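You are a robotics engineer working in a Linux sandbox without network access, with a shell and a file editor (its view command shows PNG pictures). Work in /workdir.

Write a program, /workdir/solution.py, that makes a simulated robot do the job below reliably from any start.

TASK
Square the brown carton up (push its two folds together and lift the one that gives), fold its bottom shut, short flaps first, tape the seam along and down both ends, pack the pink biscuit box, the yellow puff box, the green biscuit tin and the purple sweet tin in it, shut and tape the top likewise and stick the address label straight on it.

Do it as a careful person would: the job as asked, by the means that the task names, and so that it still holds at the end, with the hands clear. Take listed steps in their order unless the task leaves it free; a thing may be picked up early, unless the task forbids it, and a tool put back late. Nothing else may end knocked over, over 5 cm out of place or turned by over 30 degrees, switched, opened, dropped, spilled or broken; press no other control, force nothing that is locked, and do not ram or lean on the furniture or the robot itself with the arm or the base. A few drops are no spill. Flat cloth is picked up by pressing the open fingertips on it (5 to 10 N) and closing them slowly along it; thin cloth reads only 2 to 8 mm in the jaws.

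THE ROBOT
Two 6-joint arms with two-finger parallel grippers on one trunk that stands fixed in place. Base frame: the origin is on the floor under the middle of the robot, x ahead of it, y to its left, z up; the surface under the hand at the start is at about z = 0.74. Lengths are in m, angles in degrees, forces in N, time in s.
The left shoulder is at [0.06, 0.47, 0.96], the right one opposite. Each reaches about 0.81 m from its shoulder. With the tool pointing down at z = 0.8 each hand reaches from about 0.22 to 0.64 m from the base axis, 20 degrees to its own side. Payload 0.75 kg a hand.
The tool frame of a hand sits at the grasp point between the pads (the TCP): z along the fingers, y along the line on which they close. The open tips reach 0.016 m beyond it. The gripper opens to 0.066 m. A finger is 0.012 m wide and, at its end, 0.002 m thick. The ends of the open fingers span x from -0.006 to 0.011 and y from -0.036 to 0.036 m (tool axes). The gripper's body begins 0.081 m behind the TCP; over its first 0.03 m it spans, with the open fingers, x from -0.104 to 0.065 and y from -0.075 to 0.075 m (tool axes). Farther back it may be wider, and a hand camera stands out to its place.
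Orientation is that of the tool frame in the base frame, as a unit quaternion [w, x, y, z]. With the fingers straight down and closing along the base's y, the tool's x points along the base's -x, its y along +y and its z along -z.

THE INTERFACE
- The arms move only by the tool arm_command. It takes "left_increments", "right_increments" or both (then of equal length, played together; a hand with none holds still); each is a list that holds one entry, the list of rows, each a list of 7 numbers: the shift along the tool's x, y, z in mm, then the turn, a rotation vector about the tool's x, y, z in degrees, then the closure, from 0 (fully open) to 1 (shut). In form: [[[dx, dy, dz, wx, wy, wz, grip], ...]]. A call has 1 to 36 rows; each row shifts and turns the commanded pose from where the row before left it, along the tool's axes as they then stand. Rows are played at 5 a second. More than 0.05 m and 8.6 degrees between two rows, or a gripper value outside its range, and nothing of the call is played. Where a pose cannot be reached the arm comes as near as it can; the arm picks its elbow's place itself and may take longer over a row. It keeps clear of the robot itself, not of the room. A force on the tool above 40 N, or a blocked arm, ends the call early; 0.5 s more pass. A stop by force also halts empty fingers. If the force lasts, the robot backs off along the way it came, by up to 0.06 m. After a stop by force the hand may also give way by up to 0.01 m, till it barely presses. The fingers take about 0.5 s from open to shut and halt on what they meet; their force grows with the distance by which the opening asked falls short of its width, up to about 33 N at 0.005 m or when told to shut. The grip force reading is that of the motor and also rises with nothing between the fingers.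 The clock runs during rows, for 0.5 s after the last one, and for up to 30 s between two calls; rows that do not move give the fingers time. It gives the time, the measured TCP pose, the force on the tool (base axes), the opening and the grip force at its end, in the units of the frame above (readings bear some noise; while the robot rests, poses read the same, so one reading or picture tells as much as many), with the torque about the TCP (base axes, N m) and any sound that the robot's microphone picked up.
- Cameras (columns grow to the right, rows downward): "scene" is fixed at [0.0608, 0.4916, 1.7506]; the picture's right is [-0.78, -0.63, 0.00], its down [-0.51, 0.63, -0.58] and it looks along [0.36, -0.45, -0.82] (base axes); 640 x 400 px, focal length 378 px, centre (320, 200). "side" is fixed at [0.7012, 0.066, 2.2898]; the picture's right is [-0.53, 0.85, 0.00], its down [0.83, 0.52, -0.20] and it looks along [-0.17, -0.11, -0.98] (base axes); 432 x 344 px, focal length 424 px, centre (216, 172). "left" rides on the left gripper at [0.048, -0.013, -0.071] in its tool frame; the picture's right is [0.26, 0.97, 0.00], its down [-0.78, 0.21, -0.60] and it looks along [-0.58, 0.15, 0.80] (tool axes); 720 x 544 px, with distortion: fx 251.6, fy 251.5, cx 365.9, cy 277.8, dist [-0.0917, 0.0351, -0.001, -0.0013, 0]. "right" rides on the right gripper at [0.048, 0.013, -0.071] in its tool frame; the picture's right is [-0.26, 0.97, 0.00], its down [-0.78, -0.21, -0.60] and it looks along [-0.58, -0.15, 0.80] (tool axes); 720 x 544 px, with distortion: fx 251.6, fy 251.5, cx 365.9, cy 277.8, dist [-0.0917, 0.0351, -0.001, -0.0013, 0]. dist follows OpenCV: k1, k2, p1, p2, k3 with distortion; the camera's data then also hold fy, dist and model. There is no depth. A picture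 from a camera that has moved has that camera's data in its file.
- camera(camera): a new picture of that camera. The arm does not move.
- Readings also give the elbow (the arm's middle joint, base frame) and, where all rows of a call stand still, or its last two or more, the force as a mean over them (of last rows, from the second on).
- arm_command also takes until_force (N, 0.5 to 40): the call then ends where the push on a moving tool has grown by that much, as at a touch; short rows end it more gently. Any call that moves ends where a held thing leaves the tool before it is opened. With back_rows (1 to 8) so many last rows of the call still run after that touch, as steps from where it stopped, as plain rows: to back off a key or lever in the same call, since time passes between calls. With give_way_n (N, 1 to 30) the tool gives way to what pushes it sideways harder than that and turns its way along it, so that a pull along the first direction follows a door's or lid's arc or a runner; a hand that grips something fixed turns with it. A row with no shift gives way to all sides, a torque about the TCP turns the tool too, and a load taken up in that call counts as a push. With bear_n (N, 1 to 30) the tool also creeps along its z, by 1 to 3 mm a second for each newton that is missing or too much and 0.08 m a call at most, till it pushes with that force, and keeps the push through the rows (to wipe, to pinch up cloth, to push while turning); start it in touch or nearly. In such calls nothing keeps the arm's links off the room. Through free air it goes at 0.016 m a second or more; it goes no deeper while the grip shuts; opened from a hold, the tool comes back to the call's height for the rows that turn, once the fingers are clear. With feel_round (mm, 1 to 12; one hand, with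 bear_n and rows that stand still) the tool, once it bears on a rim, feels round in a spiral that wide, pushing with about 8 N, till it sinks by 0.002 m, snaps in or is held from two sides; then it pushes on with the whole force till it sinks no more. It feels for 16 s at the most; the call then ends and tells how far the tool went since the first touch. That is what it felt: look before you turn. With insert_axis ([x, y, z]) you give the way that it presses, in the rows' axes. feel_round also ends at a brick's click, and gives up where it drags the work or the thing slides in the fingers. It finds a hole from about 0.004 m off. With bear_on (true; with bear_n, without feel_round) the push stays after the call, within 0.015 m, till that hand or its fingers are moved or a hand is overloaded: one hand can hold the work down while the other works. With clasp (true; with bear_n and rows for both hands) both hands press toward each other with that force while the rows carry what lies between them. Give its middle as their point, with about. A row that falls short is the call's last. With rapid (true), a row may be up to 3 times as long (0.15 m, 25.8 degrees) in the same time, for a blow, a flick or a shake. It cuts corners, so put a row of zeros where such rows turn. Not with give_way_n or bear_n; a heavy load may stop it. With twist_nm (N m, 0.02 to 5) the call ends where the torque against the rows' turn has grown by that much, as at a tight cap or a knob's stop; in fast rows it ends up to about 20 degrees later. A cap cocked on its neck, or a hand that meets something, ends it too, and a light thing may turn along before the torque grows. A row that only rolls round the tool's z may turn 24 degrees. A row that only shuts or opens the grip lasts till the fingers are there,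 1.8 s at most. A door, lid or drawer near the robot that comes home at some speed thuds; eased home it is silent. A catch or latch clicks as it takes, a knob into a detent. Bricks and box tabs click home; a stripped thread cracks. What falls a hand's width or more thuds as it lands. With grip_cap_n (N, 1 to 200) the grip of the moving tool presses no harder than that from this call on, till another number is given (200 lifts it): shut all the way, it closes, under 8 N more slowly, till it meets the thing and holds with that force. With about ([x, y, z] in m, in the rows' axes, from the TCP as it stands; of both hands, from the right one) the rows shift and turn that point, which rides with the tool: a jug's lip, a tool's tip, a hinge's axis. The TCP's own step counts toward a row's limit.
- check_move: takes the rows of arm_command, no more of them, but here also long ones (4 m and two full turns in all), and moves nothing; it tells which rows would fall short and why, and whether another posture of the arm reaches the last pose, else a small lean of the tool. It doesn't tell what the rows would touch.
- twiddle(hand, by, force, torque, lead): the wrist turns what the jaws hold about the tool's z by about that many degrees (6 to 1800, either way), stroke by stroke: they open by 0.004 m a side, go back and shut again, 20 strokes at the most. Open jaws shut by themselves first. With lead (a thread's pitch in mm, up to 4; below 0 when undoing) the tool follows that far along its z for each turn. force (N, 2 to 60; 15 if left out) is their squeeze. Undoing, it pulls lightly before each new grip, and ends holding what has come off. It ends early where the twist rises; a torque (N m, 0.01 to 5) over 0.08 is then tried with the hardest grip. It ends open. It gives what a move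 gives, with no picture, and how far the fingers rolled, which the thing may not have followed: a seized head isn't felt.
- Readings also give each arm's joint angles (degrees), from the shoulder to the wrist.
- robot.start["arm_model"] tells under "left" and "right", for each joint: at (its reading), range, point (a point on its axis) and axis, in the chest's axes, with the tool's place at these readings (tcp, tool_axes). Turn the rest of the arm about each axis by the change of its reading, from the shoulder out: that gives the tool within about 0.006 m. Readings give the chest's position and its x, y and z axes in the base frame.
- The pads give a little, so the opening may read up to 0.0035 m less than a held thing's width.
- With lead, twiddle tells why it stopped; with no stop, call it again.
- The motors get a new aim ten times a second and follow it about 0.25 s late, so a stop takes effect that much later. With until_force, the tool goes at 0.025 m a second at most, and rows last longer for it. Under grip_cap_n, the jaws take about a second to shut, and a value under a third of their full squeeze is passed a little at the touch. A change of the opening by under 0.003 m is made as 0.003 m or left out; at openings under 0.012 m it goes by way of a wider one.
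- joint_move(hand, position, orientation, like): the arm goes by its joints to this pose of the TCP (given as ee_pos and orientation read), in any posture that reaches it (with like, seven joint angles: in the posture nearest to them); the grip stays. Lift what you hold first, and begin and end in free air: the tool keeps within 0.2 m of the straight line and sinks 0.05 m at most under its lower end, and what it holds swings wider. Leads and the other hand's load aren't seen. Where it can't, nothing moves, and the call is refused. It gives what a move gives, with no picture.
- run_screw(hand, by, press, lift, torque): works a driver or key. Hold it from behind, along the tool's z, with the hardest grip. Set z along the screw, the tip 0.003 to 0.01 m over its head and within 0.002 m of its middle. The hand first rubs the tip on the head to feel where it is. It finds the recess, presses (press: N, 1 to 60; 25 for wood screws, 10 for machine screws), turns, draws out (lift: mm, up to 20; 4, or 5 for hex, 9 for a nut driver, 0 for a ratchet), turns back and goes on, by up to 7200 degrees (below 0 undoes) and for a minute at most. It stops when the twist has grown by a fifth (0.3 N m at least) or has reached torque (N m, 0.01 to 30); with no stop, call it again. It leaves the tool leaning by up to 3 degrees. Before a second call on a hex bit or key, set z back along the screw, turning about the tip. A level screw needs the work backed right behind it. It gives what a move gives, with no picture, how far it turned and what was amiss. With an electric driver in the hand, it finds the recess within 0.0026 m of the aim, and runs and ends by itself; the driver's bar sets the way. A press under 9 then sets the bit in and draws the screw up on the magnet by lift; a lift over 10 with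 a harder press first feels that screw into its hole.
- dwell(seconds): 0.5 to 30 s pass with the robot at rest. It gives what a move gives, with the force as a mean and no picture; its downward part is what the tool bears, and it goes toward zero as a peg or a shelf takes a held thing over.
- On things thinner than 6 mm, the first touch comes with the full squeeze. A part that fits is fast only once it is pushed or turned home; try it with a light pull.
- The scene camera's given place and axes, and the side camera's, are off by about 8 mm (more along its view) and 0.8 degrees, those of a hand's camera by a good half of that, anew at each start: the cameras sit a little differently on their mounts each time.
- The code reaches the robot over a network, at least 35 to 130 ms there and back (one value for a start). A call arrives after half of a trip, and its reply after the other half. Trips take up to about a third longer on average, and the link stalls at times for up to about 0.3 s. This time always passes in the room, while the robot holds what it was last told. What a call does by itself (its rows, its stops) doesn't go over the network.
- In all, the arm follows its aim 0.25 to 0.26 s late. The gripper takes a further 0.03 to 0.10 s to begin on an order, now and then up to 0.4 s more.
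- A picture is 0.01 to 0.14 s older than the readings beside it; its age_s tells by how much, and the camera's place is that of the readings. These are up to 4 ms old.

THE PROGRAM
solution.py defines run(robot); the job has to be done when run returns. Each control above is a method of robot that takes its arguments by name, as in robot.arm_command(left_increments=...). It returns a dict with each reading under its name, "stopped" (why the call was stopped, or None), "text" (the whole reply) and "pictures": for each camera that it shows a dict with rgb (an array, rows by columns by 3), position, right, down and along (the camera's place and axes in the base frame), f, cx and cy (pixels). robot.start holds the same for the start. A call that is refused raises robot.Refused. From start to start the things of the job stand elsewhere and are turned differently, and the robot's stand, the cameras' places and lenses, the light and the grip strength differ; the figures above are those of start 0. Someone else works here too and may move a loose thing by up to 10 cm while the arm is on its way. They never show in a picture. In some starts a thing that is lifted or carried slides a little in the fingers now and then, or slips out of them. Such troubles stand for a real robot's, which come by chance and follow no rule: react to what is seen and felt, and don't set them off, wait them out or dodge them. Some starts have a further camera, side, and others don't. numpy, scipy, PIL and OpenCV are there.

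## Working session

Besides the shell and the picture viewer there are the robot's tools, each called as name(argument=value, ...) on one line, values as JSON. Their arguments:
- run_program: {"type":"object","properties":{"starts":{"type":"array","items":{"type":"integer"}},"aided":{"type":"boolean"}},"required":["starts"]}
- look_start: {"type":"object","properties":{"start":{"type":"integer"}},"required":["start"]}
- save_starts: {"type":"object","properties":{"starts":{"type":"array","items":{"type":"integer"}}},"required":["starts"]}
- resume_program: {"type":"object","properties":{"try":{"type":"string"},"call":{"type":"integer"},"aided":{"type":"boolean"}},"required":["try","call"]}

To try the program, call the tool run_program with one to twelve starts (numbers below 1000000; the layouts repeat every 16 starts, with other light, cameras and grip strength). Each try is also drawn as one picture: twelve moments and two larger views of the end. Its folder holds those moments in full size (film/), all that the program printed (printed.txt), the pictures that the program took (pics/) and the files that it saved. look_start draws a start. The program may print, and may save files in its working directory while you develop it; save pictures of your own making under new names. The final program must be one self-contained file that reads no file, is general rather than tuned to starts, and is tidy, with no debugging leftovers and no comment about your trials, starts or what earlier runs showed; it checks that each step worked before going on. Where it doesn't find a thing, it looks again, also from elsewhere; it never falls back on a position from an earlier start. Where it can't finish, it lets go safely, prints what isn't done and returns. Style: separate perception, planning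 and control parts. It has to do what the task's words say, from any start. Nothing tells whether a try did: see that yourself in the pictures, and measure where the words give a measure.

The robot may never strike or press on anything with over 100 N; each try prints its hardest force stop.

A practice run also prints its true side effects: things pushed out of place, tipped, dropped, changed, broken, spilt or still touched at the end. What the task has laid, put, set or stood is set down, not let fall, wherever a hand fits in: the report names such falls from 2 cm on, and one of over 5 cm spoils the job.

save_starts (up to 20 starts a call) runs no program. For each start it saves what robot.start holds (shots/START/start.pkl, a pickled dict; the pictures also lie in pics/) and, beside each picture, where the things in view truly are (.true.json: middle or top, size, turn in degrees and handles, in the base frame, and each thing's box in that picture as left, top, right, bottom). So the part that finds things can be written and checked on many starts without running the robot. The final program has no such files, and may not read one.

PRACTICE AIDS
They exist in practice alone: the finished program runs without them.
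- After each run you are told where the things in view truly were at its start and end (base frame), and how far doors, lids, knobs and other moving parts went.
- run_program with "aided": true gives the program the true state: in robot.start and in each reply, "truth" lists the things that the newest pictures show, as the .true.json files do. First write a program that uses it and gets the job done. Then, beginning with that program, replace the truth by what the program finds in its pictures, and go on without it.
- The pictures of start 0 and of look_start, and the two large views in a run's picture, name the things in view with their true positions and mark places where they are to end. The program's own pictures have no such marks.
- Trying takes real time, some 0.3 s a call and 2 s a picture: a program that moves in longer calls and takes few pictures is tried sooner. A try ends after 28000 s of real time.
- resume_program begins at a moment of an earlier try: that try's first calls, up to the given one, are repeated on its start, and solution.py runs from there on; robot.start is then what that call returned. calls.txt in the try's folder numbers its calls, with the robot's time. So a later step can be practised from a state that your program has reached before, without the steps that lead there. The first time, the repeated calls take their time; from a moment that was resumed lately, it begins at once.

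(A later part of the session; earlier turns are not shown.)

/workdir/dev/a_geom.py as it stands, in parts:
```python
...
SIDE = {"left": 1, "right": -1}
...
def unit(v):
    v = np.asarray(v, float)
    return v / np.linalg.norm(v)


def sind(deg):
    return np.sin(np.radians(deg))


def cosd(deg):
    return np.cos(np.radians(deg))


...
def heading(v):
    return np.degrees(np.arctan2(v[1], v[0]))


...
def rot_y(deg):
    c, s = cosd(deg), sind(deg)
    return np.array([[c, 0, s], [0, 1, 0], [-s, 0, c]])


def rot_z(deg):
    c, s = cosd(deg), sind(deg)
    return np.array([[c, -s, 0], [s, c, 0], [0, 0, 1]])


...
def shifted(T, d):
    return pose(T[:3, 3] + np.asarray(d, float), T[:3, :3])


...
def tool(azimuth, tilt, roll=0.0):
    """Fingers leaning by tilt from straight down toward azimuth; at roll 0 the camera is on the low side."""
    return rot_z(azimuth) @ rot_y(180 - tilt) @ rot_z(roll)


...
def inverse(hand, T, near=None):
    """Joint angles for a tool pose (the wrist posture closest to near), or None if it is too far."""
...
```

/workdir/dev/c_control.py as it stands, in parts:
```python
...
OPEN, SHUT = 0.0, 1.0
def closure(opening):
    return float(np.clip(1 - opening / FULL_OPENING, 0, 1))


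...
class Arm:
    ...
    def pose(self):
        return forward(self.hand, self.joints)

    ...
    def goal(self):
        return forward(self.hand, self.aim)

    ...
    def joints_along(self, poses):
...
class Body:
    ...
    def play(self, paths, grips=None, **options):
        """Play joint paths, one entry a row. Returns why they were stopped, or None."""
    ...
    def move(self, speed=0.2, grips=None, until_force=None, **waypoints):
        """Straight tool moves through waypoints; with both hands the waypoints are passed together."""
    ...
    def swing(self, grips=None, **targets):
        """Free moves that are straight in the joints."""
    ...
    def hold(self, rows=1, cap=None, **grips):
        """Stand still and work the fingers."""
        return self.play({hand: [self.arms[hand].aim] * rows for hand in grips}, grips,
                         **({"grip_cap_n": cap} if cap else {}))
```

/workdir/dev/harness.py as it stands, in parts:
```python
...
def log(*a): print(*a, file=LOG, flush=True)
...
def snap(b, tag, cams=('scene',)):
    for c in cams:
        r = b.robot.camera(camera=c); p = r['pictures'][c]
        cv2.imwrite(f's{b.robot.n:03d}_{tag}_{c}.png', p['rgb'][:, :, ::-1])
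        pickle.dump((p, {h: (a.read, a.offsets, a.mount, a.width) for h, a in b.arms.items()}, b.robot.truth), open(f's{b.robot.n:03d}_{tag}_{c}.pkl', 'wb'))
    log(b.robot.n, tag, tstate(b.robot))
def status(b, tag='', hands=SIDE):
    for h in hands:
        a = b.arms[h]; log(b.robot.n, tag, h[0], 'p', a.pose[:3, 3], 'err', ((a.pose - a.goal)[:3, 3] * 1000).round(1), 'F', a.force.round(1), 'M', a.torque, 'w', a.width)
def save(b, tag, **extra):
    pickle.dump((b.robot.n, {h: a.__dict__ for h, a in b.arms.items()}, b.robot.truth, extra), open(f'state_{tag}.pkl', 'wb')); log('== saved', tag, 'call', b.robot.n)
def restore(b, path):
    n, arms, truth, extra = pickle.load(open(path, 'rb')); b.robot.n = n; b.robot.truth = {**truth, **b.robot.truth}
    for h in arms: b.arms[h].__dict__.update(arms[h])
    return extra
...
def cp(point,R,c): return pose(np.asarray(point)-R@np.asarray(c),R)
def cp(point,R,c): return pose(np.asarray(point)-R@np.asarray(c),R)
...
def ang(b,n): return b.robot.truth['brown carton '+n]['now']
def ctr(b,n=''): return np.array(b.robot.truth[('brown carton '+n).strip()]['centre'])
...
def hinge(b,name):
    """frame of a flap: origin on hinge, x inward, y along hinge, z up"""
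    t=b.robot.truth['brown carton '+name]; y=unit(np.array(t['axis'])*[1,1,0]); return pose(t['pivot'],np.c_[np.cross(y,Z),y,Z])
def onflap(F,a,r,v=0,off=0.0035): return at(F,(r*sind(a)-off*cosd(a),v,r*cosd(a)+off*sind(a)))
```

```bash
cd /workdir; dev/last | cut -c1-220
```

```text
033_start2/
93 firm carton [0.3, -0.014, 0.865] yaw -80.0 tilt 90 bbf=-0 btf=0 bw=100 fbf=1 ftf~0 lbf=0 ltf=0 lw=80 rbf=-0 rtf=-0 rw=80 
94 a15 l p [0.375 0.104 0.95 ] err [0.5 1.8 2.8] F [ 6.5 -3.   4.3] M [ 0.17  0.18 -0.32] w 0.0023
94 a15 r p [ 0.351 -0.125  0.944] err [ 6.  -6.  -2.5] F [9.1 4.8 0.1] M [-0.11  0.   -0.09] w 0.0023
95 a15 carton [0.283, -0.02, 0.864] yaw -88.0 tilt 90 bbf=-0 btf~0 bw=86 fbf=1 ftf=2 lbf=0 ltf=0 lw=94 rbf=1 rtf=-0 rw=94 
96 a30 l p [0.389 0.109 0.95 ] err [1.1 6.5 2.8] F [-2.   4.5 -1.3] M [ 0.28  0.05 -0.4 ] w 0.0023
96 a30 r p [ 0.338 -0.123  0.945] err [ 8.2 -9.3 -2.4] F [-4.3 -9.6 -0.9] M [ 0.02 -0.07 -0.13] w 0.0023
97 a30 carton [0.285, -0.026, 0.864] yaw -95.0 tilt 90 bbf=-5 btf~0 bw=72 fbf=1 ftf=0 lbf=1 ltf=0 lw=108 rbf=1 rtf=-0 rw=108 
98 a42 l p [0.403 0.109 0.95 ] err [4.7 8.4 2.9] F [6.3 1.9 3.4] M [ 0.26  0.28 -0.59] w 0.0026
98 a42 r p [ 0.331 -0.121  0.945] err [ 12.8 -12.9  -2.3] F [-4.4 -9.9 -0.2] M [-0.08 -0.27 -0.05] w 0.0023
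99 a42 carton [0.291, -0.032, 0.864] yaw -101.0 tilt 90 bbf=-8 btf~0 bw=61 fbf=1 ftf=0 lbf=2 ltf=0 lw=119 rbf=2 rtf=-0 rw=119 
100 a20 l p [0.383 0.108 0.951] err [4.3 5.3 3.7] F [1.  1.2 0.5] M [ 0.01  0.21 -0.1 ] w 0.0023
100 a20 r p [ 0.346 -0.123  0.944] err [ 5.3 -5.  -2.6] F [ 4.9  1.4 -0.9] M [-0.15 -0.18  0.03] w 0.0023
101 a20 carton [0.285, -0.021, 0.864] yaw -92.0 tilt 90 bbf=-2 btf~0 bw=79 fbf=1 ftf=-0 lbf=1 ltf=0 lw=101 rbf=2 rtf=-0 rw=101 
102 a0 l p [0.38  0.103 0.95 ] err [0.1 2.  2.7] F [-6.3  6.1  1.1] M [-0.03 -0.05  0.12] w 0.0023
102 a0 r p [ 0.379 -0.122  0.945] err [-0.7  0.5 -2.4] F [-2.3 -2.9 -1.2] M [-0.03  0.02  0.03] w 0.0023
103 a0 carton [0.299, -0.012, 0.864] yaw -82.0 tilt 90 bbf=-2 btf=0 bw=97 fbf=1 ftf~-0 lbf=0 ltf=0 lw=83 rbf=0 rtf=-0 rw=83 
105 open carton [0.298, -0.006, 0.864] yaw -80.0 tilt 90 bbf=-2 btf=0 bw=104 fbf=1 ftf~-0 lbf=0 ltf=0 lw=76 rbf=0 rtf=-0 rw=76 
== saved open call 105
107 wait carton [0.298, -0.006, 0.864] yaw -80.0 tilt 90 bbf=-2 btf=0 bw=104 fbf=1 ftf~-0 lbf=0 ltf=0 lw=76 rbf=0 rtf=-0 rw=76 
```

```bash
cd /workdir/dev; cat > e4.py <<'EOF'
def experiment(b):
    restore(b,'../017_start2/state_a135.pkl'); L,R=b.arms['left'],b.arms['right']
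    R.push=np.zeros(3); T=R.goal
    for d in ((0,-0.015,0.03),(0,-0.04,0.05),(0,-0.07,0.07),(0,-0.11,0.09)):
        b.move(0.04,right=shifted(T,d)); status(b,'up',['right']); snap(b,'up')
    b.robot.dwell(seconds=10); snap(b,'wait'); save(b,'free')
EOF
./mk e4.py
```

```text
(no output)
```

resume_program(try="017_start2", call=79, aided=true)

```text
start 2: the program ran to its end; ended at 121 s after 10 calls; force stops 0; side effects: none; picture: runs/034_start2/film.png
truly, at the start (base frame, m): brown carton middle [0.45, 0.045, 0.742], turned -90.0 degrees; pink biscuit box middle [0.372, 0.39, 0.766], turned -90.0 degrees; brown carton inside top [0.407, 0.045, 0.818], turned -90.0 degrees; yellow puff box middle [0.468, 0.39, 0.766], turned -90.0 degrees; green biscuit tin middle [0.372, 0.282, 0.766], turned -90.0 degrees; purple sweet tin middle [0.468, 0.282, 0.766], turned -90.0 degrees; address label middle [0.654, -0.345, 0.815], turned -90.0 degrees; order board middle [0.42, 0.345, 0.744], turned -90.0 degrees; brown carton back bottom flap middle [0.363, -0.105, 0.751], turned to 0.0 degrees (shut 90.0, open 0.0); brown carton front bottom flap middle [0.363, 0.045, 0.742], turned to 0.0 degrees (shut 90.0, open 0.0); brown carton left bottom flap middle [0.367, 0.08, 0.748], turned to 0.0 degrees (shut 90.0, open 0.0); brown carton right bottom flap middle [0.367, -0.14, 0.744], turned to -0.0 degrees (shut 90.0, open 0.0); brown carton back wall middle [0.45, -0.105, 0.751], turned to 178.0 degrees (shut 90.0, open 0.0); brown carton left wall middle [0.45, 0.08, 0.748], turned to 2.0 degrees (shut 90.0, open 0.0); brown carton right wall middle [0.45, -0.14, 0.744], turned to 2.0 degrees (shut 90.0, open 0.0); brown carton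 back top flap middle [0.536, -0.105, 0.751], turned to 0.0 degrees (shut 90.0, open 0.0)
truly, at the end (base frame, m): brown carton middle [0.451, -0.022, 0.742], turned -90.0 degrees; pink biscuit box middle [0.372, 0.39, 0.766], turned -90.0 degrees; brown carton inside top [0.409, -0.022, 0.818], turned -90.0 degrees; yellow puff box middle [0.468, 0.39, 0.766], turned -90.0 degrees; green biscuit tin middle [0.372, 0.282, 0.766], turned -90.0 degrees; purple sweet tin middle [0.473, 0.284, 0.766], turned -90.0 degrees; address label middle [0.654, -0.345, 0.815], turned -90.0 degrees; brown carton back wall middle [0.451, -0.047, 0.893], turned to 99.4 degrees (shut 90.0, open 0.0); brown carton right wall middle [0.451, -0.146, 0.817], turned to 80.6 degrees (shut 90.0, open 0.0); brown carton back top flap middle [0.537, -0.047, 0.893], turned to 0.0 degrees (shut 90.0, open 0.0); brown carton back bottom flap middle [0.365, -0.046, 0.893], turned to 0.0 degrees (shut 90.0, open 0.0); brown carton right top flap middle [0.533, -0.146, 0.817], turned to -0.1 degrees (shut 90.0, open 0.0); brown carton right bottom flap middle [0.368, -0.146, 0.817], turned to -0.0 degrees (shut 90.0, open 0.0); order board middle [0.42, 0.345, 0.744], turned -90.0 degrees; brown carton left wall middle [0.451, 0.077, 0.818], turned to 80.6 degrees (shut 90.0, open 0.0); brown carton left bottom flap middle [0.369, 0.078, 0.818], turned to 0.0 degrees (shut 90.0, open 0.0)
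truly, parts that move: brown carton back bottom flap turns from 90 (shut) to 0 (open) degrees: 0 at the start, 0 to 0 on the way, 0 at the end; brown carton front bottom flap turns from 90 (shut) to 0 (open) degrees: 0 at the start, 0 to 0 on the way, 0 at the end; brown carton left bottom flap turns from 90 (shut) to 0 (open) degrees: 0 at the start, 0 to 0 on the way, 0 at the end; brown carton right bottom flap turns from 90 (shut) to 0 (open) degrees: -0 at the start, -0 to -0 on the way, -0 at the end; brown carton back wall turns from 90 (shut) to 0 (open) degrees: 178 at the start, 45 to 178 on the way, 99.4 at the end; brown carton left wall turns from 90 (shut) to 0 (open) degrees: 2 at the start, 2 to 111.5 on the way, 80.6 at the end; brown carton right wall turns from 90 (shut) to 0 (open) degrees: 2 at the start, 2 to 135 on the way, 80.6 at the end; brown carton back top flap turns from 90 (shut) to 0 (open) degrees: 0 at the start, 0 to 0 on the way, 0 at the end
```

```bash
cd /workdir; dev/last "s*_scene.png" -c 5 -s 1 --crop 160,60,500,340 | cut -c1-220
```

```text
034_start2/
80 up r p [ 0.453 -0.044  0.887] err [ 1.2  0.6 -3.1] F [ 6.4  4.6 -1. ] M [ 0.07 -0.06 -0.07] w 0.0399
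81 up carton [0.451, -0.035, 0.742] yaw -90.0 tilt 0 bbf=0 btf=0 bw=53 fbf=0 ftf=0 lbf~0 ltf~0 lw~131 rbf=-0 rtf=-0 rw=127 
82 up r p [ 0.453 -0.069  0.907] err [ 1.2  0.2 -2.9] F [ 6.3  4.9 -1.4] M [ 0.02 -0.09 -0.01] w 0.0399
83 up carton [0.451, -0.024, 0.742] yaw -90.0 tilt 0 bbf=0 btf=0 bw=68 fbf~0 ftf=0 lbf~0 ltf~0 lw=112 rbf=-0 rtf=-0 rw=112 
84 up r p [ 0.453 -0.098  0.928] err [ 1.1  1.1 -2.1] F [ 6.   4.5 -0.6] M [ 0.   -0.14 -0.03] w 0.0399
85 up carton [0.451, -0.022, 0.742] yaw -90.0 tilt 0 bbf=0 btf=0 bw=99 fbf~0 ftf=0 lbf~0 ltf~0 lw=81 rbf=-0 rtf=-0 rw=81 
86 up r p [ 0.452 -0.139  0.948] err [ 0.4 -0.  -1.5] F [ 5.6  4.4 -0.4] M [ 0.02 -0.1  -0.03] w 0.0399
87 up carton [0.451, -0.022, 0.742] yaw -90.0 tilt 0 bbf=0 btf=0 bw=99 fbf~0 ftf~0 lbf=0 ltf~0 lw=81 rbf=-0 rtf=-0 rw=81 
89 wait carton [0.451, -0.022, 0.742] yaw -90.0 tilt 0 bbf=0 btf=0 bw=99 fbf~0 ftf~0 lbf=0 ltf~0 lw=81 rbf=-0 rtf=-0 rw=81 
== saved free call 89
```

View /workdir/v/a.png

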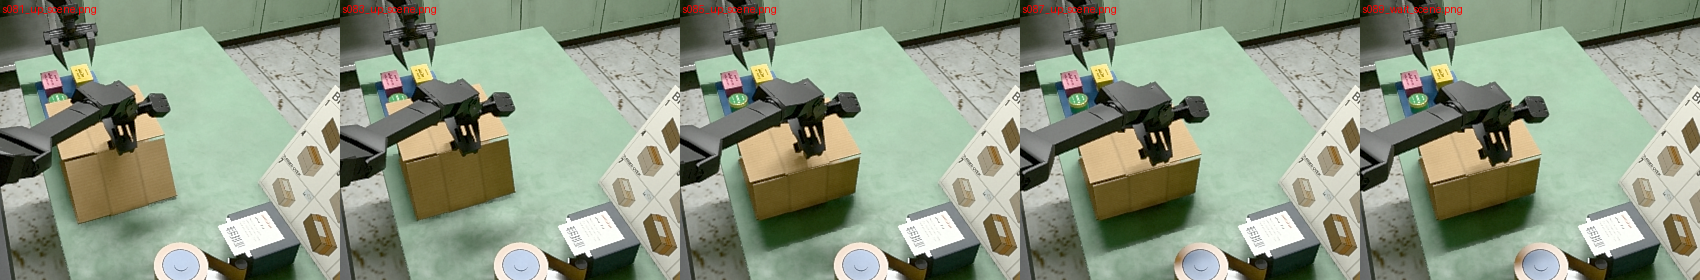

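```bash
cd /workdir/dev; cat > e4.py <<'EOF'
def experiment(b):
    restore(b,'../034_start2/state_free.pkl'); L,R=b.arms['left'],b.arms['right']
    c=(ctr(b)+ctr(b,'back wall'))/2; th=ang(b,'left wall'); log(c,th)
    K0=pose(c,np.c_[Y,Z,X]); back=pose((0,0,-0.075))
    def G(h,th): return pose((SIDE[h]*0.11,0,0),rot_z(90-th))@pose((SIDE[h]*0.002,0.005,-0.1195+0.04),np.c_[Y,Z,X].T@tool(0,58))
    near={'left':[68,31,107,-78,51,127],'right':[66,27,116,-84,49,132]}
    b.move(0.15,left=shifted(L.goal,(0,0,0.08)))
    b.swing(grips={'left':0,'right':0},**{h:inverse(h,shifted(K0@G(h,th)@back,(0,0.04*SIDE[h],0.09)),np.array(near[h])) for h in SIDE})
    b.move(0.12,**{h:K0@G(h,th)@back for h in SIDE}); b.move(0.08,**{h:K0@G(h,th) for h in SIDE})
    b.hold(3,left=SHUT,right=SHUT); status(b,'pinch'); snap(b,'pinch')
    x,y=c[:2]
    Ks=[pose((x+(0.37-x)*a/90,y,0.74+0.012+0.1235*sind(a)+0.0785*cosd(a)),rot_y(a)@K0[:3,:3]) for a in range(0,91,10)]
    b.move(0.1,**{h:[K@G(h,88) for K in Ks+[shifted(Ks[-1],(0,0,-0.012))]] for h in SIDE}); status(b,'down'); snap(b,'down')
    b.hold(3,left=closure(0.03),right=closure(0.03))
    b.move(0.1,**{h:pose(b.arms[h].goal[:3,3]+[-0.01,0,0.065],tool(180,10,180)) for h in SIDE}); snap(b,'free'); save(b,'stands')
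    F={h:hinge(b,h+' bottom flap') for h in SIDE}
    def P(h,a,r=0.05,tilt=20,off=0.0035,roll=180):
        return cp(onflap(F[h],a,r,off=off),tool(heading(F[h][:3,0]),tilt,roll),(-0.003,0,0.017))
    for h in SIDE: log(h,inverse(h,P(h,0),b.arms[h].aim),inverse(h,P(h,90),b.arms[h].aim))
    b.swing(grips={'left':0,'right':0},**{h:inverse(h,P(h,0,0.10,off=0.03),b.arms[h].aim) for h in SIDE})
    b.move(0.1,**{h:P(h,0,off=0.015) for h in SIDE}); last=0
    for a in (30,60,90):
        b.move(0.05,**{h:[P(h,t) for t in np.linspace(last,a,4)] for h in SIDE}); last=a; status(b,f'a{a}'); snap(b,f'a{a}')
    save(b,'a90',F=F)
    for a in (105,120,135):
        b.move(0.04,**{h:[P(h,t,r=0.04) for t in np.linspace(last,a,3)] for h in SIDE}); last=a; status(b,f'a{a}'); snap(b,f'a{a}')
    b.move(0.05,**{h:[P(h,t) for t in (110,90,60,40)] for h in SIDE}); snap(b,'rel',['scene','left']); save(b,'rel',F=F)
EOF
./mk e4.py
```

```text
(no output)
```

resume_program(try="034_start2", call=89, aided=true)

```text
start 2: the program ran to its end; ended at 156 s after 28 calls; force stops 0; side effects: none; picture: runs/035_start2/film.png
truly, at the start (base frame, m): brown carton middle [0.45, 0.045, 0.742], turned -90.0 degrees; pink biscuit box middle [0.372, 0.39, 0.766], turned -90.0 degrees; brown carton inside top [0.407, 0.045, 0.818], turned -90.0 degrees; yellow puff box middle [0.468, 0.39, 0.766], turned -90.0 degrees; green biscuit tin middle [0.372, 0.282, 0.766], turned -90.0 degrees; purple sweet tin middle [0.468, 0.282, 0.766], turned -90.0 degrees; address label middle [0.654, -0.345, 0.815], turned -90.0 degrees; order board middle [0.42, 0.345, 0.744], turned -90.0 degrees; brown carton back bottom flap middle [0.363, -0.105, 0.751], turned to 0.0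 degrees (shut 90.0, open 0.0); brown carton front bottom flap middle [0.363, 0.045, 0.742], turned to 0.0 degrees (shut 90.0, open 0.0); brown carton left bottom flap middle [0.367, 0.08, 0.748], turned to 0.0 degrees (shut 90.0, open 0.0); brown carton right bottom flap middle [0.367, -0.14, 0.744], turned to -0.0 degrees (shut 90.0, open 0.0); brown carton back wall middle [0.45, -0.105, 0.751], turned to 178.0 degrees (shut 90.0, open 0.0); brown carton left wall middle [0.45, 0.08, 0.748], turned to 2.0 degrees (shut 90.0, open 0.0); brown carton right wall middle [0.45, -0.14, 0.744], turned to 2.0 degrees (shut 90.0, open 0.0); brown carton back top flap middle [0.536, -0.105, 0.751], turned to 0.0 degrees (shut 90.0, open 0.0)
truly, at the end (base frame, m): brown carton middle [0.287, -0.033, 0.864], turned -90.0 degrees; pink biscuit box middle [0.372, 0.39, 0.766], turned -90.0 degrees; brown carton inside top [0.364, -0.033, 0.906], turned -90.0 degrees; yellow puff box middle [0.468, 0.39, 0.766], turned -90.0 degrees; green biscuit tin middle [0.372, 0.282, 0.766], turned -90.0 degrees; purple sweet tin middle [0.473, 0.284, 0.766], turned -90.0 degrees; address label middle [0.654, -0.345, 0.815], turned -90.0 degrees; brown carton right bottom flap middle [0.365, -0.117, 0.931], turned to 52.8 degrees (shut 90.0, open 0.0); brown carton left bottom flap middle [0.363, 0.044, 0.929], turned to 56.4 degrees (shut 90.0, open 0.0); brown carton left wall middle [0.364, 0.076, 0.864], turned to 87.6 degrees (shut 90.0, open 0.0); brown carton right wall middle [0.363, -0.148, 0.864], turned to 87.6 degrees (shut 90.0, open 0.0); brown carton back bottom flap middle [0.44, -0.039, 0.95], turned to 1.1 degrees (shut 90.0, open 0.0); brown carton front bottom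 flap middle [0.287, -0.033, 0.95], turned to 0.6 degrees (shut 90.0, open 0.0); brown carton back wall middle [0.44, -0.039, 0.864], turned to 92.4 degrees (shut 90.0, open 0.0); brown carton left top flap middle [0.364, 0.076, 0.782], turned to 0.0 degrees (shut 90.0, open 0.0); brown carton right top flap middle [0.363, -0.148, 0.782], turned to -0.1 degrees (shut 90.0, open 0.0)
truly, parts that move: brown carton back bottom flap turns from 90 (shut) to 0 (open) degrees: 0 at the start, 0 to 2.6 on the way, 1.1 at the end; brown carton front bottom flap turns from 90 (shut) to 0 (open) degrees: 0 at the start, 0 to 1.2 on the way, 0.6 at the end; brown carton left bottom flap turns from 90 (shut) to 0 (open) degrees: 0 at the start, -0.2 to 106.7 on the way, 56.4 at the end; brown carton right bottom flap turns from 90 (shut) to 0 (open) degrees: -0 at the start, -1.8 to 97.4 on the way, 52.8 at the end; brown carton back wall turns from 90 (shut) to 0 (open) degrees: 178 at the start, 45 to 178 on the way, 92.4 at the end; brown carton left wall turns from 90 (shut) to 0 (open) degrees: 2 at the start, 2 to 111.5 on the way, 87.6 at the end; brown carton right wall turns from 90 (shut) to 0 (open) degrees: 2 at the start, 2 to 135 on the way, 87.6 at the end; brown carton back top flap turns from 90 (shut) to 0 (open) degrees: 0 at the start, 0 to 0 on the way, 0 at the end
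```

```bash
cd /workdir; dev/last "s*_scene.png" -c 5 -s 1 --crop 120,20,440,300 | cut -c1-220
```

```text
035_start2/
[ 0.451 -0.035  0.818] 80.6
94 pinch l p [0.373 0.079 0.821] err [ 1.3  2.7 -1.3] F [-1.6  3.9  3. ] M [0.12 0.04 0.05] w 0.0023
94 pinch r p [ 0.372 -0.147  0.822] err [ 0.5  0.3 -0.3] F [-1.4 -2.   3.3] M [ 0.12 -0.14 -0.01] w 0.0023
95 pinch carton [0.451, -0.022, 0.742] yaw -90.0 tilt 0 bbf=1 btf=0 bw=101 fbf=1 ftf~0 lbf=2 ltf=0 lw=79 rbf=-2 rtf=-0 rw=79 
96 down l p [0.375 0.078 0.95 ] err [0.3 0.8 7.4] F [2.  0.3 7.7] M [ 0.21  0.4  -0.02] w 0.0023
96 down r p [ 0.376 -0.15   0.947] err [ 0.8 -3.   4.3] F [-3.3 -6.6  7.5] M [-0.09  0.25  0.06] w 0.0023
97 down carton [0.292, -0.035, 0.863] yaw -90.0 tilt 90 bbf=1 btf=0 bw=92 fbf=1 ftf~0 lbf=-0 ltf=0 lw=88 rbf=0 rtf=-0 rw=88 
100 free carton [0.293, -0.033, 0.864] yaw -90.0 tilt 90 bbf=1 btf~0 bw=92 fbf=1 ftf~0 lbf=-0 ltf=0 lw=88 rbf=0 rtf=-0 rw=88 
== saved stands call 100
left [ 45.559  18.792  83.084  15.951  64.989 128.159] [ 50.164  28.471  76.733  15.271  60.579 132.001]
right [ 38.745   9.129  97.08   17.08   61.45  124.454] [ 44.106  18.561  92.715  16.709  55.127 128.434]
103 a30 l p [0.379 0.067 0.968] err [ 9.3  9.9 -1.6] F [-2.8  9.1  0.7] M [-0.02  0.06 -0.17] w 0.066
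103 a30 r p [ 0.378 -0.14   0.968] err [  6.7 -10.9  -2.4] F [-3.7 -7.8  0.7] M [-0.14  0.09  0.14] w 0.066
104 a30 carton [0.293, -0.033, 0.864] yaw -90.0 tilt 90 bbf=1 btf~0 bw=93 fbf=1 ftf~0 lbf=29 ltf=0 lw=88 rbf=28 rtf=-0 rw=88 
105 a60 l p [0.378 0.047 0.953] err [ 9.7  9.5 -0.2] F [-3.5  9.1  1.2] M [ 0.11  0.16 -0.19] w 0.066
105 a60 r p [ 0.38  -0.12   0.951] err [  7.1 -10.5  -2.2] F [-3.9 -8.4  1.4] M [-0.06  0.17  0.12] w 0.066
106 a60 carton [0.293, -0.033, 0.864] yaw -90.0 tilt 90 bbf=1 btf~0 bw=92 fbf=1 ftf~0 lbf=55 ltf=0 lw=88 rbf=56 rtf=-0 rw=88 
107 a90 l p [0.378 0.035 0.932] err [9.9 6.4 3.7] F [1.  3.6 5.9] M [ 0.16  0.15 -0.22] w 0.066
107 a90 r p [ 0.381 -0.106  0.931] err [ 7.7 -4.8  2.5] F [ 0.3 -1.3  5. ] M [-0.15  0.17  0.17] w 0.066
108 a90 carton [0.293, -0.033, 0.864] yaw -90.0 tilt 90 bbf=1 btf~0 bw=92 fbf=1 ftf~0 lbf=81 ltf=0 lw=88 rbf=84 rtf=-0 rw=88 
== saved a90 call 108
109 a105 l p [0.37  0.037 0.926] err [ 1.4 -2.8  7.7] F [ 2.5 -3.3  6.5] M [0.09 0.15 0.07] w 0.0657
109 a105 r p [ 0.373 -0.106  0.923] err [0.6 5.6 5. ] F [0.7 2.7 8.3] M [-0.01 -0.01 -0.17] w 0.066
110 a105 carton [0.286, -0.033, 0.864] yaw -90.0 tilt 90 bbf=1 btf~0 bw=93 fbf=1 ftf~0 lbf=88 ltf=0 lw=87 rbf=93 rtf=-0 rw=87 
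111 a120 l p [0.37  0.039 0.915] err [ 1.7 -3.2  6.8] F [ 0.8 -2.4  5.7] M [-0.01 -0.06  0.16] w 0.0657
111 a120 r p [ 0.375 -0.106  0.922] err [ 2.6  9.  13.6] F [ 1.1  2.8 16.5] M [-0.37 -0.34 -0.11] w 0.066
112 a120 carton [0.288, -0.033, 0.864] yaw -90.0 tilt 90 bbf=2 btf~0 bw=93 fbf=1 ftf~0 lbf=103 ltf=0 lw=87 rbf=95 rtf=-0 rw=87 
113 a135 l p [0.371 0.04  0.913] err [ 2.  -8.  13.8] F [ 6.5 -9.3 11. ] M [ 0.26 -0.12 -0.08] w 0.066
113 a135 r p [ 0.375 -0.106  0.92 ] err [ 3.3 14.2 21.3] F [-0.3  4.3 22. ] M [-0.67 -1.21 -0.37] w 0.066
114 a135 carton [0.289, -0.033, 0.864] yaw -90.0 tilt 90 bbf=3 btf~0 bw=93 fbf=1 ftf~0 lbf=107 ltf=0 lw=87 rbf=97 rtf=-0 rw=87 
117 rel carton [0.287, -0.033, 0.864] yaw -90.0 tilt 90 bbf=1 btf~0 bw=92 fbf=1 ftf~0 lbf=56 ltf=0 lw=88 rbf=53 rtf=-0 rw=88 
== saved rel call 117
```

View /workdir/v/a.png

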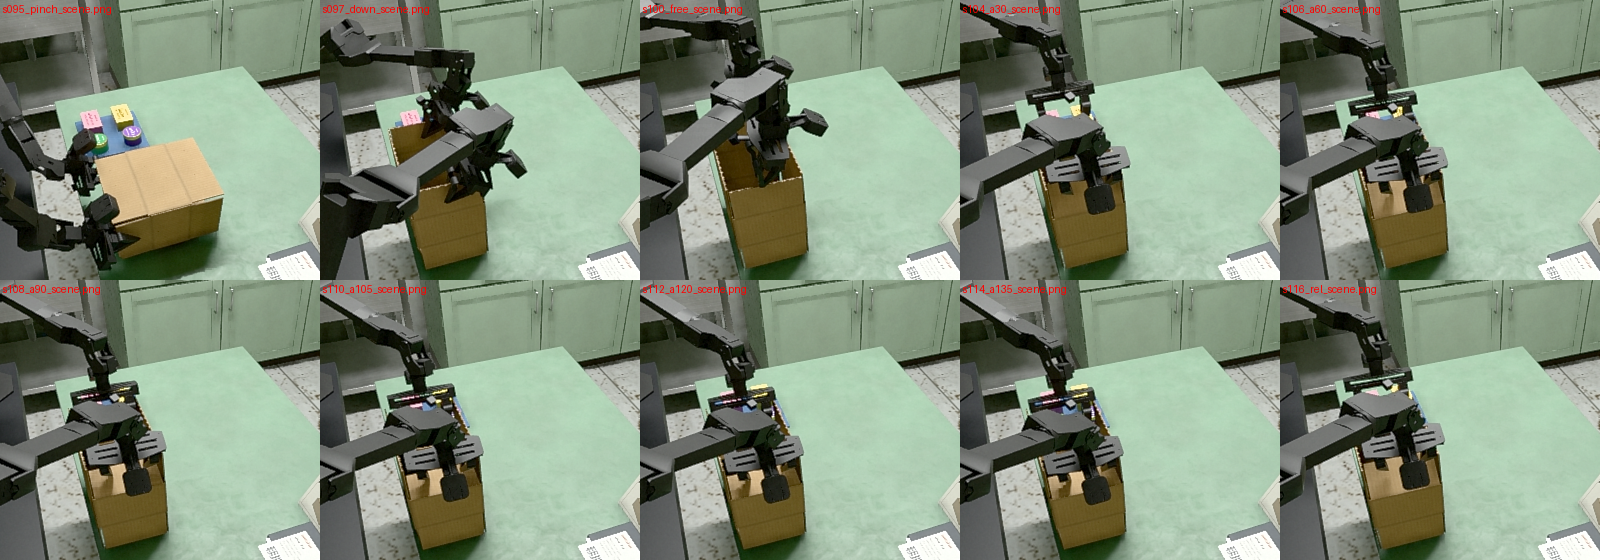

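```bash
cd /workdir/dev; cat >> harness.py <<'EOF'
def aim_tool(z,x):
    z=unit(z); y=unit(np.cross(z,x)); return np.c_[np.cross(y,z),y,z]
EOF
cat > e4.py <<'EOF'
def experiment(b):
    restore(b,'../035_start2/state_rel.pkl'); L,R=b.arms['left'],b.arms['right']
    b.move(0.1,**{h:shifted(b.arms[h].goal,(0,0.03*SIDE[h],0.05)) for h in SIDE},grips={h:closure(0.002) for h in SIDE}); snap(b,'clear')
    F={'left':hinge(b,'front bottom flap'),'right':hinge(b,'back bottom flap')}
    for h in SIDE: F[h][1,3]=-0.036; log(F[h])
    def P(h,a,r=0.055,off=0.0035):
        z=-Z*cosd(40)-SIDE[h]*Y*sind(40)+F[h][:3,0]*(0.25 if h=='left' else 0.1)
        return cp(onflap(F[h],a,r,off=off+0.002),aim_tool(z,-SIDE[h]*Y),(0.0,0,0.017))
    for h in SIDE: log(h,inverse(h,P(h,0),b.arms[h].aim),inverse(h,P(h,90),b.arms[h].aim))
    b.swing(**{h:inverse(h,shifted(P(h,0,0.10,off=0.02),(0,0.05*SIDE[h],0)),b.arms[h].aim) for h in SIDE})
    b.move(0.1,**{h:P(h,0,off=0.018) for h in SIDE}); last=0; save(b,'at',F=F)
    for a in (15,30,50,70,90):
        b.move(0.04,**{h:[P(h,t) for t in np.linspace(last,a,4)] for h in SIDE}); last=a; status(b,f'a{a}'); snap(b,f'a{a}')
        if a>=30 and ang(b,'front bottom flap')+ang(b,'back bottom flap')<20: break
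    save(b,'a90',F=F)
    b.move(0.05,**{h:[P(h,t) for t in np.linspace(last,0,5)] for h in SIDE}); snap(b,'rel',['scene','left']); save(b,'rel',F=F)
EOF
./mk e4.py
```

```text
(no output)
```

resume_program(try="035_start2", call=117, aided=true)

```text
start 2: the program ran to its end; ended at 164 s after 11 calls; force stops 0; side effects: post carton back bottom is still touched; post carton front bottom is still touched; picture: runs/036_start2/film.png
truly, at the start (base frame, m): brown carton middle [0.45, 0.045, 0.742], turned -90.0 degrees; pink biscuit box middle [0.372, 0.39, 0.766], turned -90.0 degrees; brown carton inside top [0.407, 0.045, 0.818], turned -90.0 degrees; yellow puff box middle [0.468, 0.39, 0.766], turned -90.0 degrees; green biscuit tin middle [0.372, 0.282, 0.766], turned -90.0 degrees; purple sweet tin middle [0.468, 0.282, 0.766], turned -90.0 degrees; address label middle [0.654, -0.345, 0.815], turned -90.0 degrees; order board middle [0.42, 0.345, 0.744], turned -90.0 degrees; brown carton back bottom flap middle [0.363, -0.105, 0.751], turned to 0.0 degrees (shut 90.0, open 0.0); brown carton front bottom flap middle [0.363, 0.045, 0.742], turned to 0.0 degrees (shut 90.0, open 0.0); brown carton left bottom flap middle [0.367, 0.08, 0.748], turned to 0.0 degrees (shut 90.0, open 0.0); brown carton right bottom flap middle [0.367, -0.14, 0.744], turned to -0.0 degrees (shut 90.0, open 0.0); brown carton back wall middle [0.45, -0.105, 0.751], turned to 178.0 degrees (shut 90.0, open 0.0); brown carton left wall middle [0.45, 0.08, 0.748], turned to 2.0 degrees (shut 90.0, open 0.0); brown carton right wall middle [0.45, -0.14, 0.744], turned to 2.0 degrees (shut 90.0, open 0.0); brown carton back top flap middle [0.536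, -0.105, 0.751], turned to 0.0 degrees (shut 90.0, open 0.0)
truly, at the end (base frame, m): brown carton middle [0.287, -0.031, 0.864], turned -97.0 degrees; pink biscuit box middle [0.372, 0.39, 0.766], turned -90.0 degrees; brown carton inside top [0.363, -0.04, 0.906], turned -97.0 degrees; yellow puff box middle [0.468, 0.39, 0.766], turned -90.0 degrees; green biscuit tin middle [0.372, 0.282, 0.766], turned -90.0 degrees; purple sweet tin middle [0.473, 0.284, 0.766], turned -90.0 degrees; address label middle [0.654, -0.345, 0.815], turned -90.0 degrees; brown carton front bottom flap middle [0.288, -0.032, 0.95], turned to 2.6 degrees (shut 90.0, open 0.0); brown carton back bottom flap middle [0.437, -0.048, 0.95], turned to 4.1 degrees (shut 90.0, open 0.0); brown carton back wall middle [0.439, -0.049, 0.864], turned to 89.9 degrees (shut 90.0, open 0.0); brown carton left bottom flap middle [0.373, 0.04, 0.929], turned to 56.4 degrees (shut 90.0, open 0.0); brown carton right bottom flap middle [0.354, -0.121, 0.931], turned to 52.8 degrees (shut 90.0, open 0.0); brown carton left wall middle [0.376, 0.071, 0.864], turned to 90.1 degrees (shut 90.0, open 0.0); brown carton right wall middle [0.35, -0.151, 0.864], turned to 90.1 degrees (shut 90.0, open 0.0); brown carton front top flap middle [0.287, -0.031, 0.778], turned to 0.6 degrees (shut 90.0, open 0.0); brown carton back top flap middle [0.439, -0.049, 0.778], turned to 0.4 degrees (shut 90.0, open 0.0)
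truly, parts that move: brown carton back bottom flap turns from 90 (shut) to 0 (open) degrees: 0 at the start, 0 to 4.5 on the way, 4.1 at the end; brown carton front bottom flap turns from 90 (shut) to 0 (open) degrees: 0 at the start, 0 to 4.2 on the way, 2.6 at the end; brown carton left bottom flap turns from 90 (shut) to 0 (open) degrees: 0 at the start, -0.2 to 106.7 on the way, 56.4 at the end; brown carton right bottom flap turns from 90 (shut) to 0 (open) degrees: -0 at the start, -1.8 to 97.4 on the way, 52.8 at the end; brown carton back wall turns from 90 (shut) to 0 (open) degrees: 178 at the start, 89.9 to 178 on the way, 89.9 at the end; brown carton left wall turns from 90 (shut) to 0 (open) degrees: 2 at the start, 2 to 90.1 on the way, 90.1 at the end; brown carton right wall turns from 90 (shut) to 0 (open) degrees: 2 at the start, 2 to 90.1 on the way, 90.1 at the end; brown carton back top flap turns from 90 (shut) to 0 (open) degrees: 0 at the start, 0 to 0.4 on the way, 0.4 at the end
```

```bash
cd /workdir; dev/last "s*_scene.png" -c 5 -s 1 --crop 120,20,440,300 | cut -c1-220
```

```text
036_start2/
119 clear carton [0.287, -0.033, 0.864] yaw -90.0 tilt 90 bbf=1 btf=0 bw=92 fbf=1 ftf~0 lbf=56 ltf=0 lw=88 rbf=53 rtf=-0 rw=88 
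[[ 1.     0.     0.     0.287]
 [ 0.     1.     0.    -0.036]
 [ 0.     0.     1.     0.912]
 [ 0.     0.     0.     1.   ]]
[[-1.     0.     0.     0.44 ]
 [ 0.    -1.     0.    -0.036]
 [ 0.     0.     1.     0.912]
 [ 0.     0.     0.     1.   ]]
left [ 65.508  13.435  97.989   4.827  26.705 145.652] [ 58.252  22.16   94.892  18.577  22.494 127.285]
right [ 35.948  31.391  68.674  39.501  64.938 116.168] [ 40.422  25.134  89.114  44.775  51.53  108.736]
== saved at call 121
122 a15 l p [ 0.278 -0.028  0.978] err [-13.6  -2.4  -1.3] F [-7.3  6.3  1.5] M [-0.06 -0.12  0.15] w 0.0013
122 a15 r p [ 0.449 -0.06   0.979] err [ 16.3 -13.   -0.9] F [12.1  1.1  1.1] M [-0.12  0.12  0.21] w 0.0017
123 a15 carton [0.286, -0.034, 0.864] yaw -98.0 tilt 90 bbf=4 btf=0 bw=90 fbf=4 ftf=2 lbf=56 ltf~0 lw=90 rbf=53 rtf~-0 rw=90 
124 a30 l p [ 0.281 -0.033  0.978] err [-24.5  -7.3   2.7] F [-11.8  11.    5.7] M [ 0.03 -0.25  0.32] w 0.0007
124 a30 r p [ 0.449 -0.071  0.979] err [ 30.3 -23.7   4. ] F [15.   0.1  3.5] M [-0.15  0.18  0.38] w 0.001
125 a30 carton [0.288, -0.039, 0.864] yaw -100.0 tilt 90 bbf=4 btf=0 bw=90 fbf=4 ftf=1 lbf=56 ltf~0 lw=90 rbf=53 rtf~-0 rw=90 
== saved a90 call 125
128 rel carton [0.287, -0.031, 0.864] yaw -97.0 tilt 90 bbf=4 btf=0 bw=90 fbf=3 ftf=1 lbf=56 ltf~0 lw=90 rbf=53 rtf~-0 rw=90 
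== saved rel call 128
```

View /workdir/v/a.png

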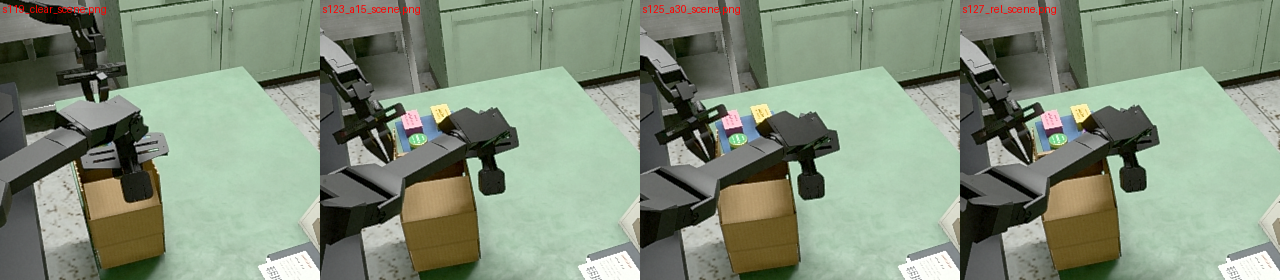

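```bash
cd /workdir/dev; cat > e4.py <<'EOF'
def finger(point,R,w,toward,cx=0.0025):
    """tool pose with the tip of the finger on side 'toward' at point"""
    s=np.sign(R[:,1]@toward); return cp(point,R,(cx,s*(w/2+0.001),0.017))
def experiment(b):
    restore(b,'../035_start2/state_stands.pkl'); L,R=b.arms['left'],b.arms['right']
    c=(ctr(b)+ctr(b,'back wall'))/2; S=pose((c[0],c[1],0.9085)); log(c)
    def short(h,a,r=0.052,off=0.0035,lean=0,w=0.066):
        s=SIDE[h]; p=(0.025,s*(0.11-r*sind(a)+off*cosd(a)),r*cosd(a)+off*sind(a))
        return S@finger(p,rot_y(-lean)@tool(-90*s,15,180),w,-X,-0.001)
    def long(h,side,a,r,lean,w,u,tilt=15,off=0.0035):
        s=SIDE[h]; p=(side*(0.075-r*sind(a)+off*cosd(a)),u,0.004+r*cosd(a)+off*sind(a))
        return S@finger(p,rot_y(-lean)@tool(-90*s,tilt,180),w,side*X,-0.001)
    b.swing(grips={'left':0,'right':0},**{h:inverse(h,short(h,0,0.10,off=0.03),b.arms[h].aim) for h in SIDE})
    b.move(0.1,**{h:short(h,0,off=0.015) for h in SIDE}); last=0
    for a,f in ((40,(3,0)),(84,(0,2))):
        for h in SIDE: b.arms[h].push=np.array([0,-SIDE[h]*f[0],-f[1]])
        b.move(0.05,**{h:[short(h,t) for t in np.linspace(last,a,5)] for h in SIDE}); last=a; status(b,f'a{a}'); snap(b,f'a{a}')
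    ws=(0.066,0.062,0.056,0.05,0.048); ls=(5,11,17,23,27)
    b.play({h:b.arms[h].joints_along([short(h,91,lean=l,w=w) for l,w in zip(ls,ws)]) for h in SIDE},{h:[closure(w) for w in ws] for h in SIDE}); status(b,'lean'); snap(b,'lean'); save(b,'lean',S=S)
    L.push=np.zeros(3)
    b.move(0.05,left=[long('left',1,25,0.05,20,0.048,0.058),long('left',1,30,0.055,10,0.048,0.058)]); L.push=np.array([-1,0,-2.])
    b.move(0.05,left=[long('left',1,a,0.055,5,0.048,0.058) for a in (40,50)]); status(b,'took'); snap(b,'took')
    R.push=np.zeros(3); b.move(0.1,right=[shifted(R.goal,(-0.02,-0.0,0.035)),shifted(R.goal,(-0.03,-0.06,0.09))])
    b.move(0.05,left=[long('left',1,a,0.05,0,0.002,0.058) for a in (55,70,80,90)],grips={'left':[closure(w) for w in (0.036,0.024,0.012,0.002)]}); status(b,'first'); snap(b,'first'); save(b,'first',S=S)
    b.swing(right=inverse('right',long('right',-1,0,0.10,20,0.002,-0.05,off=0.02),R.aim),grips={'right':closure(0.002)})
    b.move(0.1,right=long('right',-1,0,0.055,20,0.002,-0.05,off=0.015)); L.push=np.array([0,0,-5.]); R.push=np.array([2,0,-1.])
    b.move(0.05,left=L.goal,right=[long('right',-1,a,0.055,20,0.002,-0.05) for a in (0,20,40,60,75,90)]); status(b,'second'); snap(b,'second'); save(b,'second',S=S)
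    L.push=np.zeros(3); R.push=np.zeros(3)
    b.move(0.1,**{h:shifted(b.arms[h].goal,(0,0,0.07)) for h in SIDE}); snap(b,'rel'); save(b,'rel',S=S)
EOF
./mk e4.py
```

```text
(no output)
```

resume_program(try="035_start2", call=100, aided=true)

```text
start 2: the program ran to its end; ended at 165 s after 20 calls; force stops 0; side effects: post carton back bottom is still touched; post carton right bottom is still touched; post carton left bottom is still touched; picture: runs/037_start2/film.png
truly, at the start (base frame, m): brown carton middle [0.45, 0.045, 0.742], turned -90.0 degrees; pink biscuit box middle [0.372, 0.39, 0.766], turned -90.0 degrees; brown carton inside top [0.407, 0.045, 0.818], turned -90.0 degrees; yellow puff box middle [0.468, 0.39, 0.766], turned -90.0 degrees; green biscuit tin middle [0.372, 0.282, 0.766], turned -90.0 degrees; purple sweet tin middle [0.468, 0.282, 0.766], turned -90.0 degrees; address label middle [0.654, -0.345, 0.815], turned -90.0 degrees; order board middle [0.42, 0.345, 0.744], turned -90.0 degrees; brown carton back bottom flap middle [0.363, -0.105, 0.751], turned to 0.0 degrees (shut 90.0, open 0.0); brown carton front bottom flap middle [0.363, 0.045, 0.742], turned to 0.0 degrees (shut 90.0, open 0.0); brown carton left bottom flap middle [0.367, 0.08, 0.748], turned to 0.0 degrees (shut 90.0, open 0.0); brown carton right bottom flap middle [0.367, -0.14, 0.744], turned to -0.0 degrees (shut 90.0, open 0.0); brown carton back wall middle [0.45, -0.105, 0.751], turned to 178.0 degrees (shut 90.0, open 0.0); brown carton left wall middle [0.45, 0.08, 0.748], turned to 2.0 degrees (shut 90.0, open 0.0); brown carton right wall middle [0.45, -0.14, 0.744], turned to 2.0 degrees (shut 90.0, open 0.0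); brown carton back top flap middle [0.536, -0.105, 0.751], turned to 0.0 degrees (shut 90.0, open 0.0)
truly, at the end (base frame, m): brown carton middle [0.242, -0.018, 0.902], turned -90.0 degrees; pink biscuit box middle [0.372, 0.39, 0.766], turned -90.0 degrees; brown carton inside top [0.317, -0.02, 0.948], turned -90.0 degrees; yellow puff box middle [0.468, 0.39, 0.766], turned -90.0 degrees; green biscuit tin middle [0.372, 0.282, 0.766], turned -90.0 degrees; purple sweet tin middle [0.473, 0.284, 0.766], turned -90.0 degrees; address label middle [0.654, -0.345, 0.815], turned -90.0 degrees; brown carton right bottom flap middle [0.318, -0.103, 0.965], turned to 61.9 degrees (shut 90.0, open 0.0); brown carton back bottom flap middle [0.392, -0.03, 0.995], turned to -1.2 degrees (shut 90.0, open 0.0); brown carton left bottom flap middle [0.314, 0.059, 0.978], turned to 47.9 degrees (shut 90.0, open 0.0); brown carton right wall middle [0.319, -0.135, 0.902], turned to 86.6 degrees (shut 90.0, open 0.0); brown carton back wall middle [0.395, -0.027, 0.908], turned to 93.4 degrees (shut 90.0, open 0.0); brown carton front bottom flap middle [0.238, -0.021, 0.989], turned to -0.1 degrees (shut 90.0, open 0.0); brown carton left wall middle [0.318, 0.089, 0.909], turned to 86.6 degrees (shut 90.0, open 0.0); brown carton right top flap middle [0.322, -0.131, 0.82], turned to 1.1 degrees (shut 90.0, open 0.0); brown carton back top flap middle [0.398, -0.024, 0.822], turned to 1.4 degrees (shut 90.0, open 0.0)
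truly, parts that move: brown carton back bottom flap turns from 90 (shut) to 0 (open) degrees: 0 at the start, -1.2 to 16 on the way, -1.2 at the end; brown carton front bottom flap turns from 90 (shut) to 0 (open) degrees: 0 at the start, -0.1 to 1.2 on the way, -0.1 at the end; brown carton left bottom flap turns from 90 (shut) to 0 (open) degrees: 0 at the start, -0.2 to 90.4 on the way, 47.9 at the end; brown carton right bottom flap turns from 90 (shut) to 0 (open) degrees: -0 at the start, -1.8 to 90.2 on the way, 61.9 at the end; brown carton back wall turns from 90 (shut) to 0 (open) degrees: 178 at the start, 90 to 178 on the way, 93.4 at the end; brown carton left wall turns from 90 (shut) to 0 (open) degrees: 2 at the start, 2 to 90 on the way, 86.6 at the end; brown carton right wall turns from 90 (shut) to 0 (open) degrees: 2 at the start, 2 to 90 on the way, 86.6 at the end; brown carton back top flap turns from 90 (shut) to 0 (open) degrees: 0 at the start, -0.8 to 6.4 on the way, 1.4 at the end
```

```bash
cd /workdir; dev/last "s*_scene.png" -c 5 -s 1 --crop 120,20,440,300 | cut -c1-220
```

```text
037_start2/
[ 0.37  -0.036  0.864]
103 a40 l p [0.432 0.051 0.966] err [ 3.2  3.9 -1.1] F [-4.8 10.4 -1.2] M [-0.04 -0.03 -0.19] w 0.066
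103 a40 r p [ 0.432 -0.122  0.965] err [ 2.5 -3.8 -1.9] F [-4.6 -9.2 -1.3] M [0.03 0.   0.15] w 0.066
104 a40 carton [0.294, -0.032, 0.864] yaw -89.0 tilt 90 bbf=1 btf~0 bw=93 fbf=1 ftf~0 lbf=43 ltf=0 lw=87 rbf=43 rtf=-0 rw=87 
105 a84 l p [0.436 0.033 0.937] err [6.8 6.4 2.5] F [1.1 1.  5.7] M [ 0.12  0.19 -0.15] w 0.066
105 a84 r p [ 0.436 -0.105  0.936] err [ 6.7 -7.   2. ] F [ 1.2 -2.7  6.6] M [-0.12  0.25  0.16] w 0.066
106 a84 carton [0.298, -0.032, 0.864] yaw -89.0 tilt 90 bbf=-0 btf=3 bw=93 fbf=-0 ftf~0 lbf=76 ltf~0 lw=87 rbf=77 rtf=-0 rw=87 
107 lean l p [0.414 0.029 0.937] err [4.3 3.1 0.2] F [ 4.9 -3.5  1.9] M [-0.05  0.32  0.04] w 0.0475
107 lean r p [ 0.415 -0.1    0.939] err [ 5.5 -2.8  1.4] F [4.2 2.4 2. ] M [ 0.04  0.25 -0.05] w 0.0475
108 lean carton [0.292, -0.032, 0.864] yaw -90.0 tilt 88 bbf=16 btf~3 bw=92 fbf=-0 ftf~0 lbf=90 ltf=0 lw=88 rbf=90 rtf=-0 rw=88 
== saved lean call 108
110 took l p [0.384 0.028 0.966] err [5.6 2.4 0.9] F [ 6.9 -6.7  4.1] M [ 0.09 -0.02 -0.01] w 0.0475
110 took r p [ 0.41  -0.095  0.94 ] err [0.  2.5 2.5] F [1.  4.6 2.5] M [-0.08  0.07  0.01] w 0.0472
111 took carton [0.264, -0.039, 0.86] yaw -85.0 tilt 88 bbf=4 btf=-1 bw=92 fbf=-0 ftf~0 lbf=56 ltf~0 lw=88 rbf=85 rtf=1 rw=88 
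113 first l p [0.395 0.023 0.96 ] err [ 2.2 -2.7 27.7] F [ 2.   1.3 19.5] M [ 0.39  0.   -0.1 ] w 0.0023
113 first r p [ 0.38  -0.156  1.026] err [-0.1  1.8 -1.6] F [2.4 4.5 0.2] M [ 0.04 -0.05  0.01] w 0.0472
114 first carton [0.242, -0.034, 0.866] yaw -90.0 tilt 91 bbf=2 btf=0 bw=90 fbf=-0 ftf~0 lbf=60 ltf=-0 lw=90 rbf=49 rtf~1 rw=90 
== saved first call 114
117 second l p [0.397 0.023 0.96 ] err [ 4.  -2.8 27.3] F [ 3.1 -2.8 18.8] M [ 0.29 -0.1  -0.11] w 0.0023
117 second r p [ 0.347 -0.088  0.935] err [0.5 1.8 2.7] F [-1.6  1.7  5.5] M [-0.11  0.13 -0.01] w 0.0026
118 second carton [0.246, -0.028, 0.86] yaw -90.0 tilt 89 bbf=1 btf=6 bw=92 fbf=-0 ftf~0 lbf=53 ltf~-0 lw=88 rbf=80 rtf=1 rw=88 
== saved second call 118
120 rel carton [0.242, -0.018, 0.902] yaw -90.0 tilt 88 bbf=-1 btf=1 bw=93 fbf=-0 ftf~0 lbf=48 ltf~-0 lw=87 rbf=62 rtf=1 rw=87 
== saved rel call 120
```

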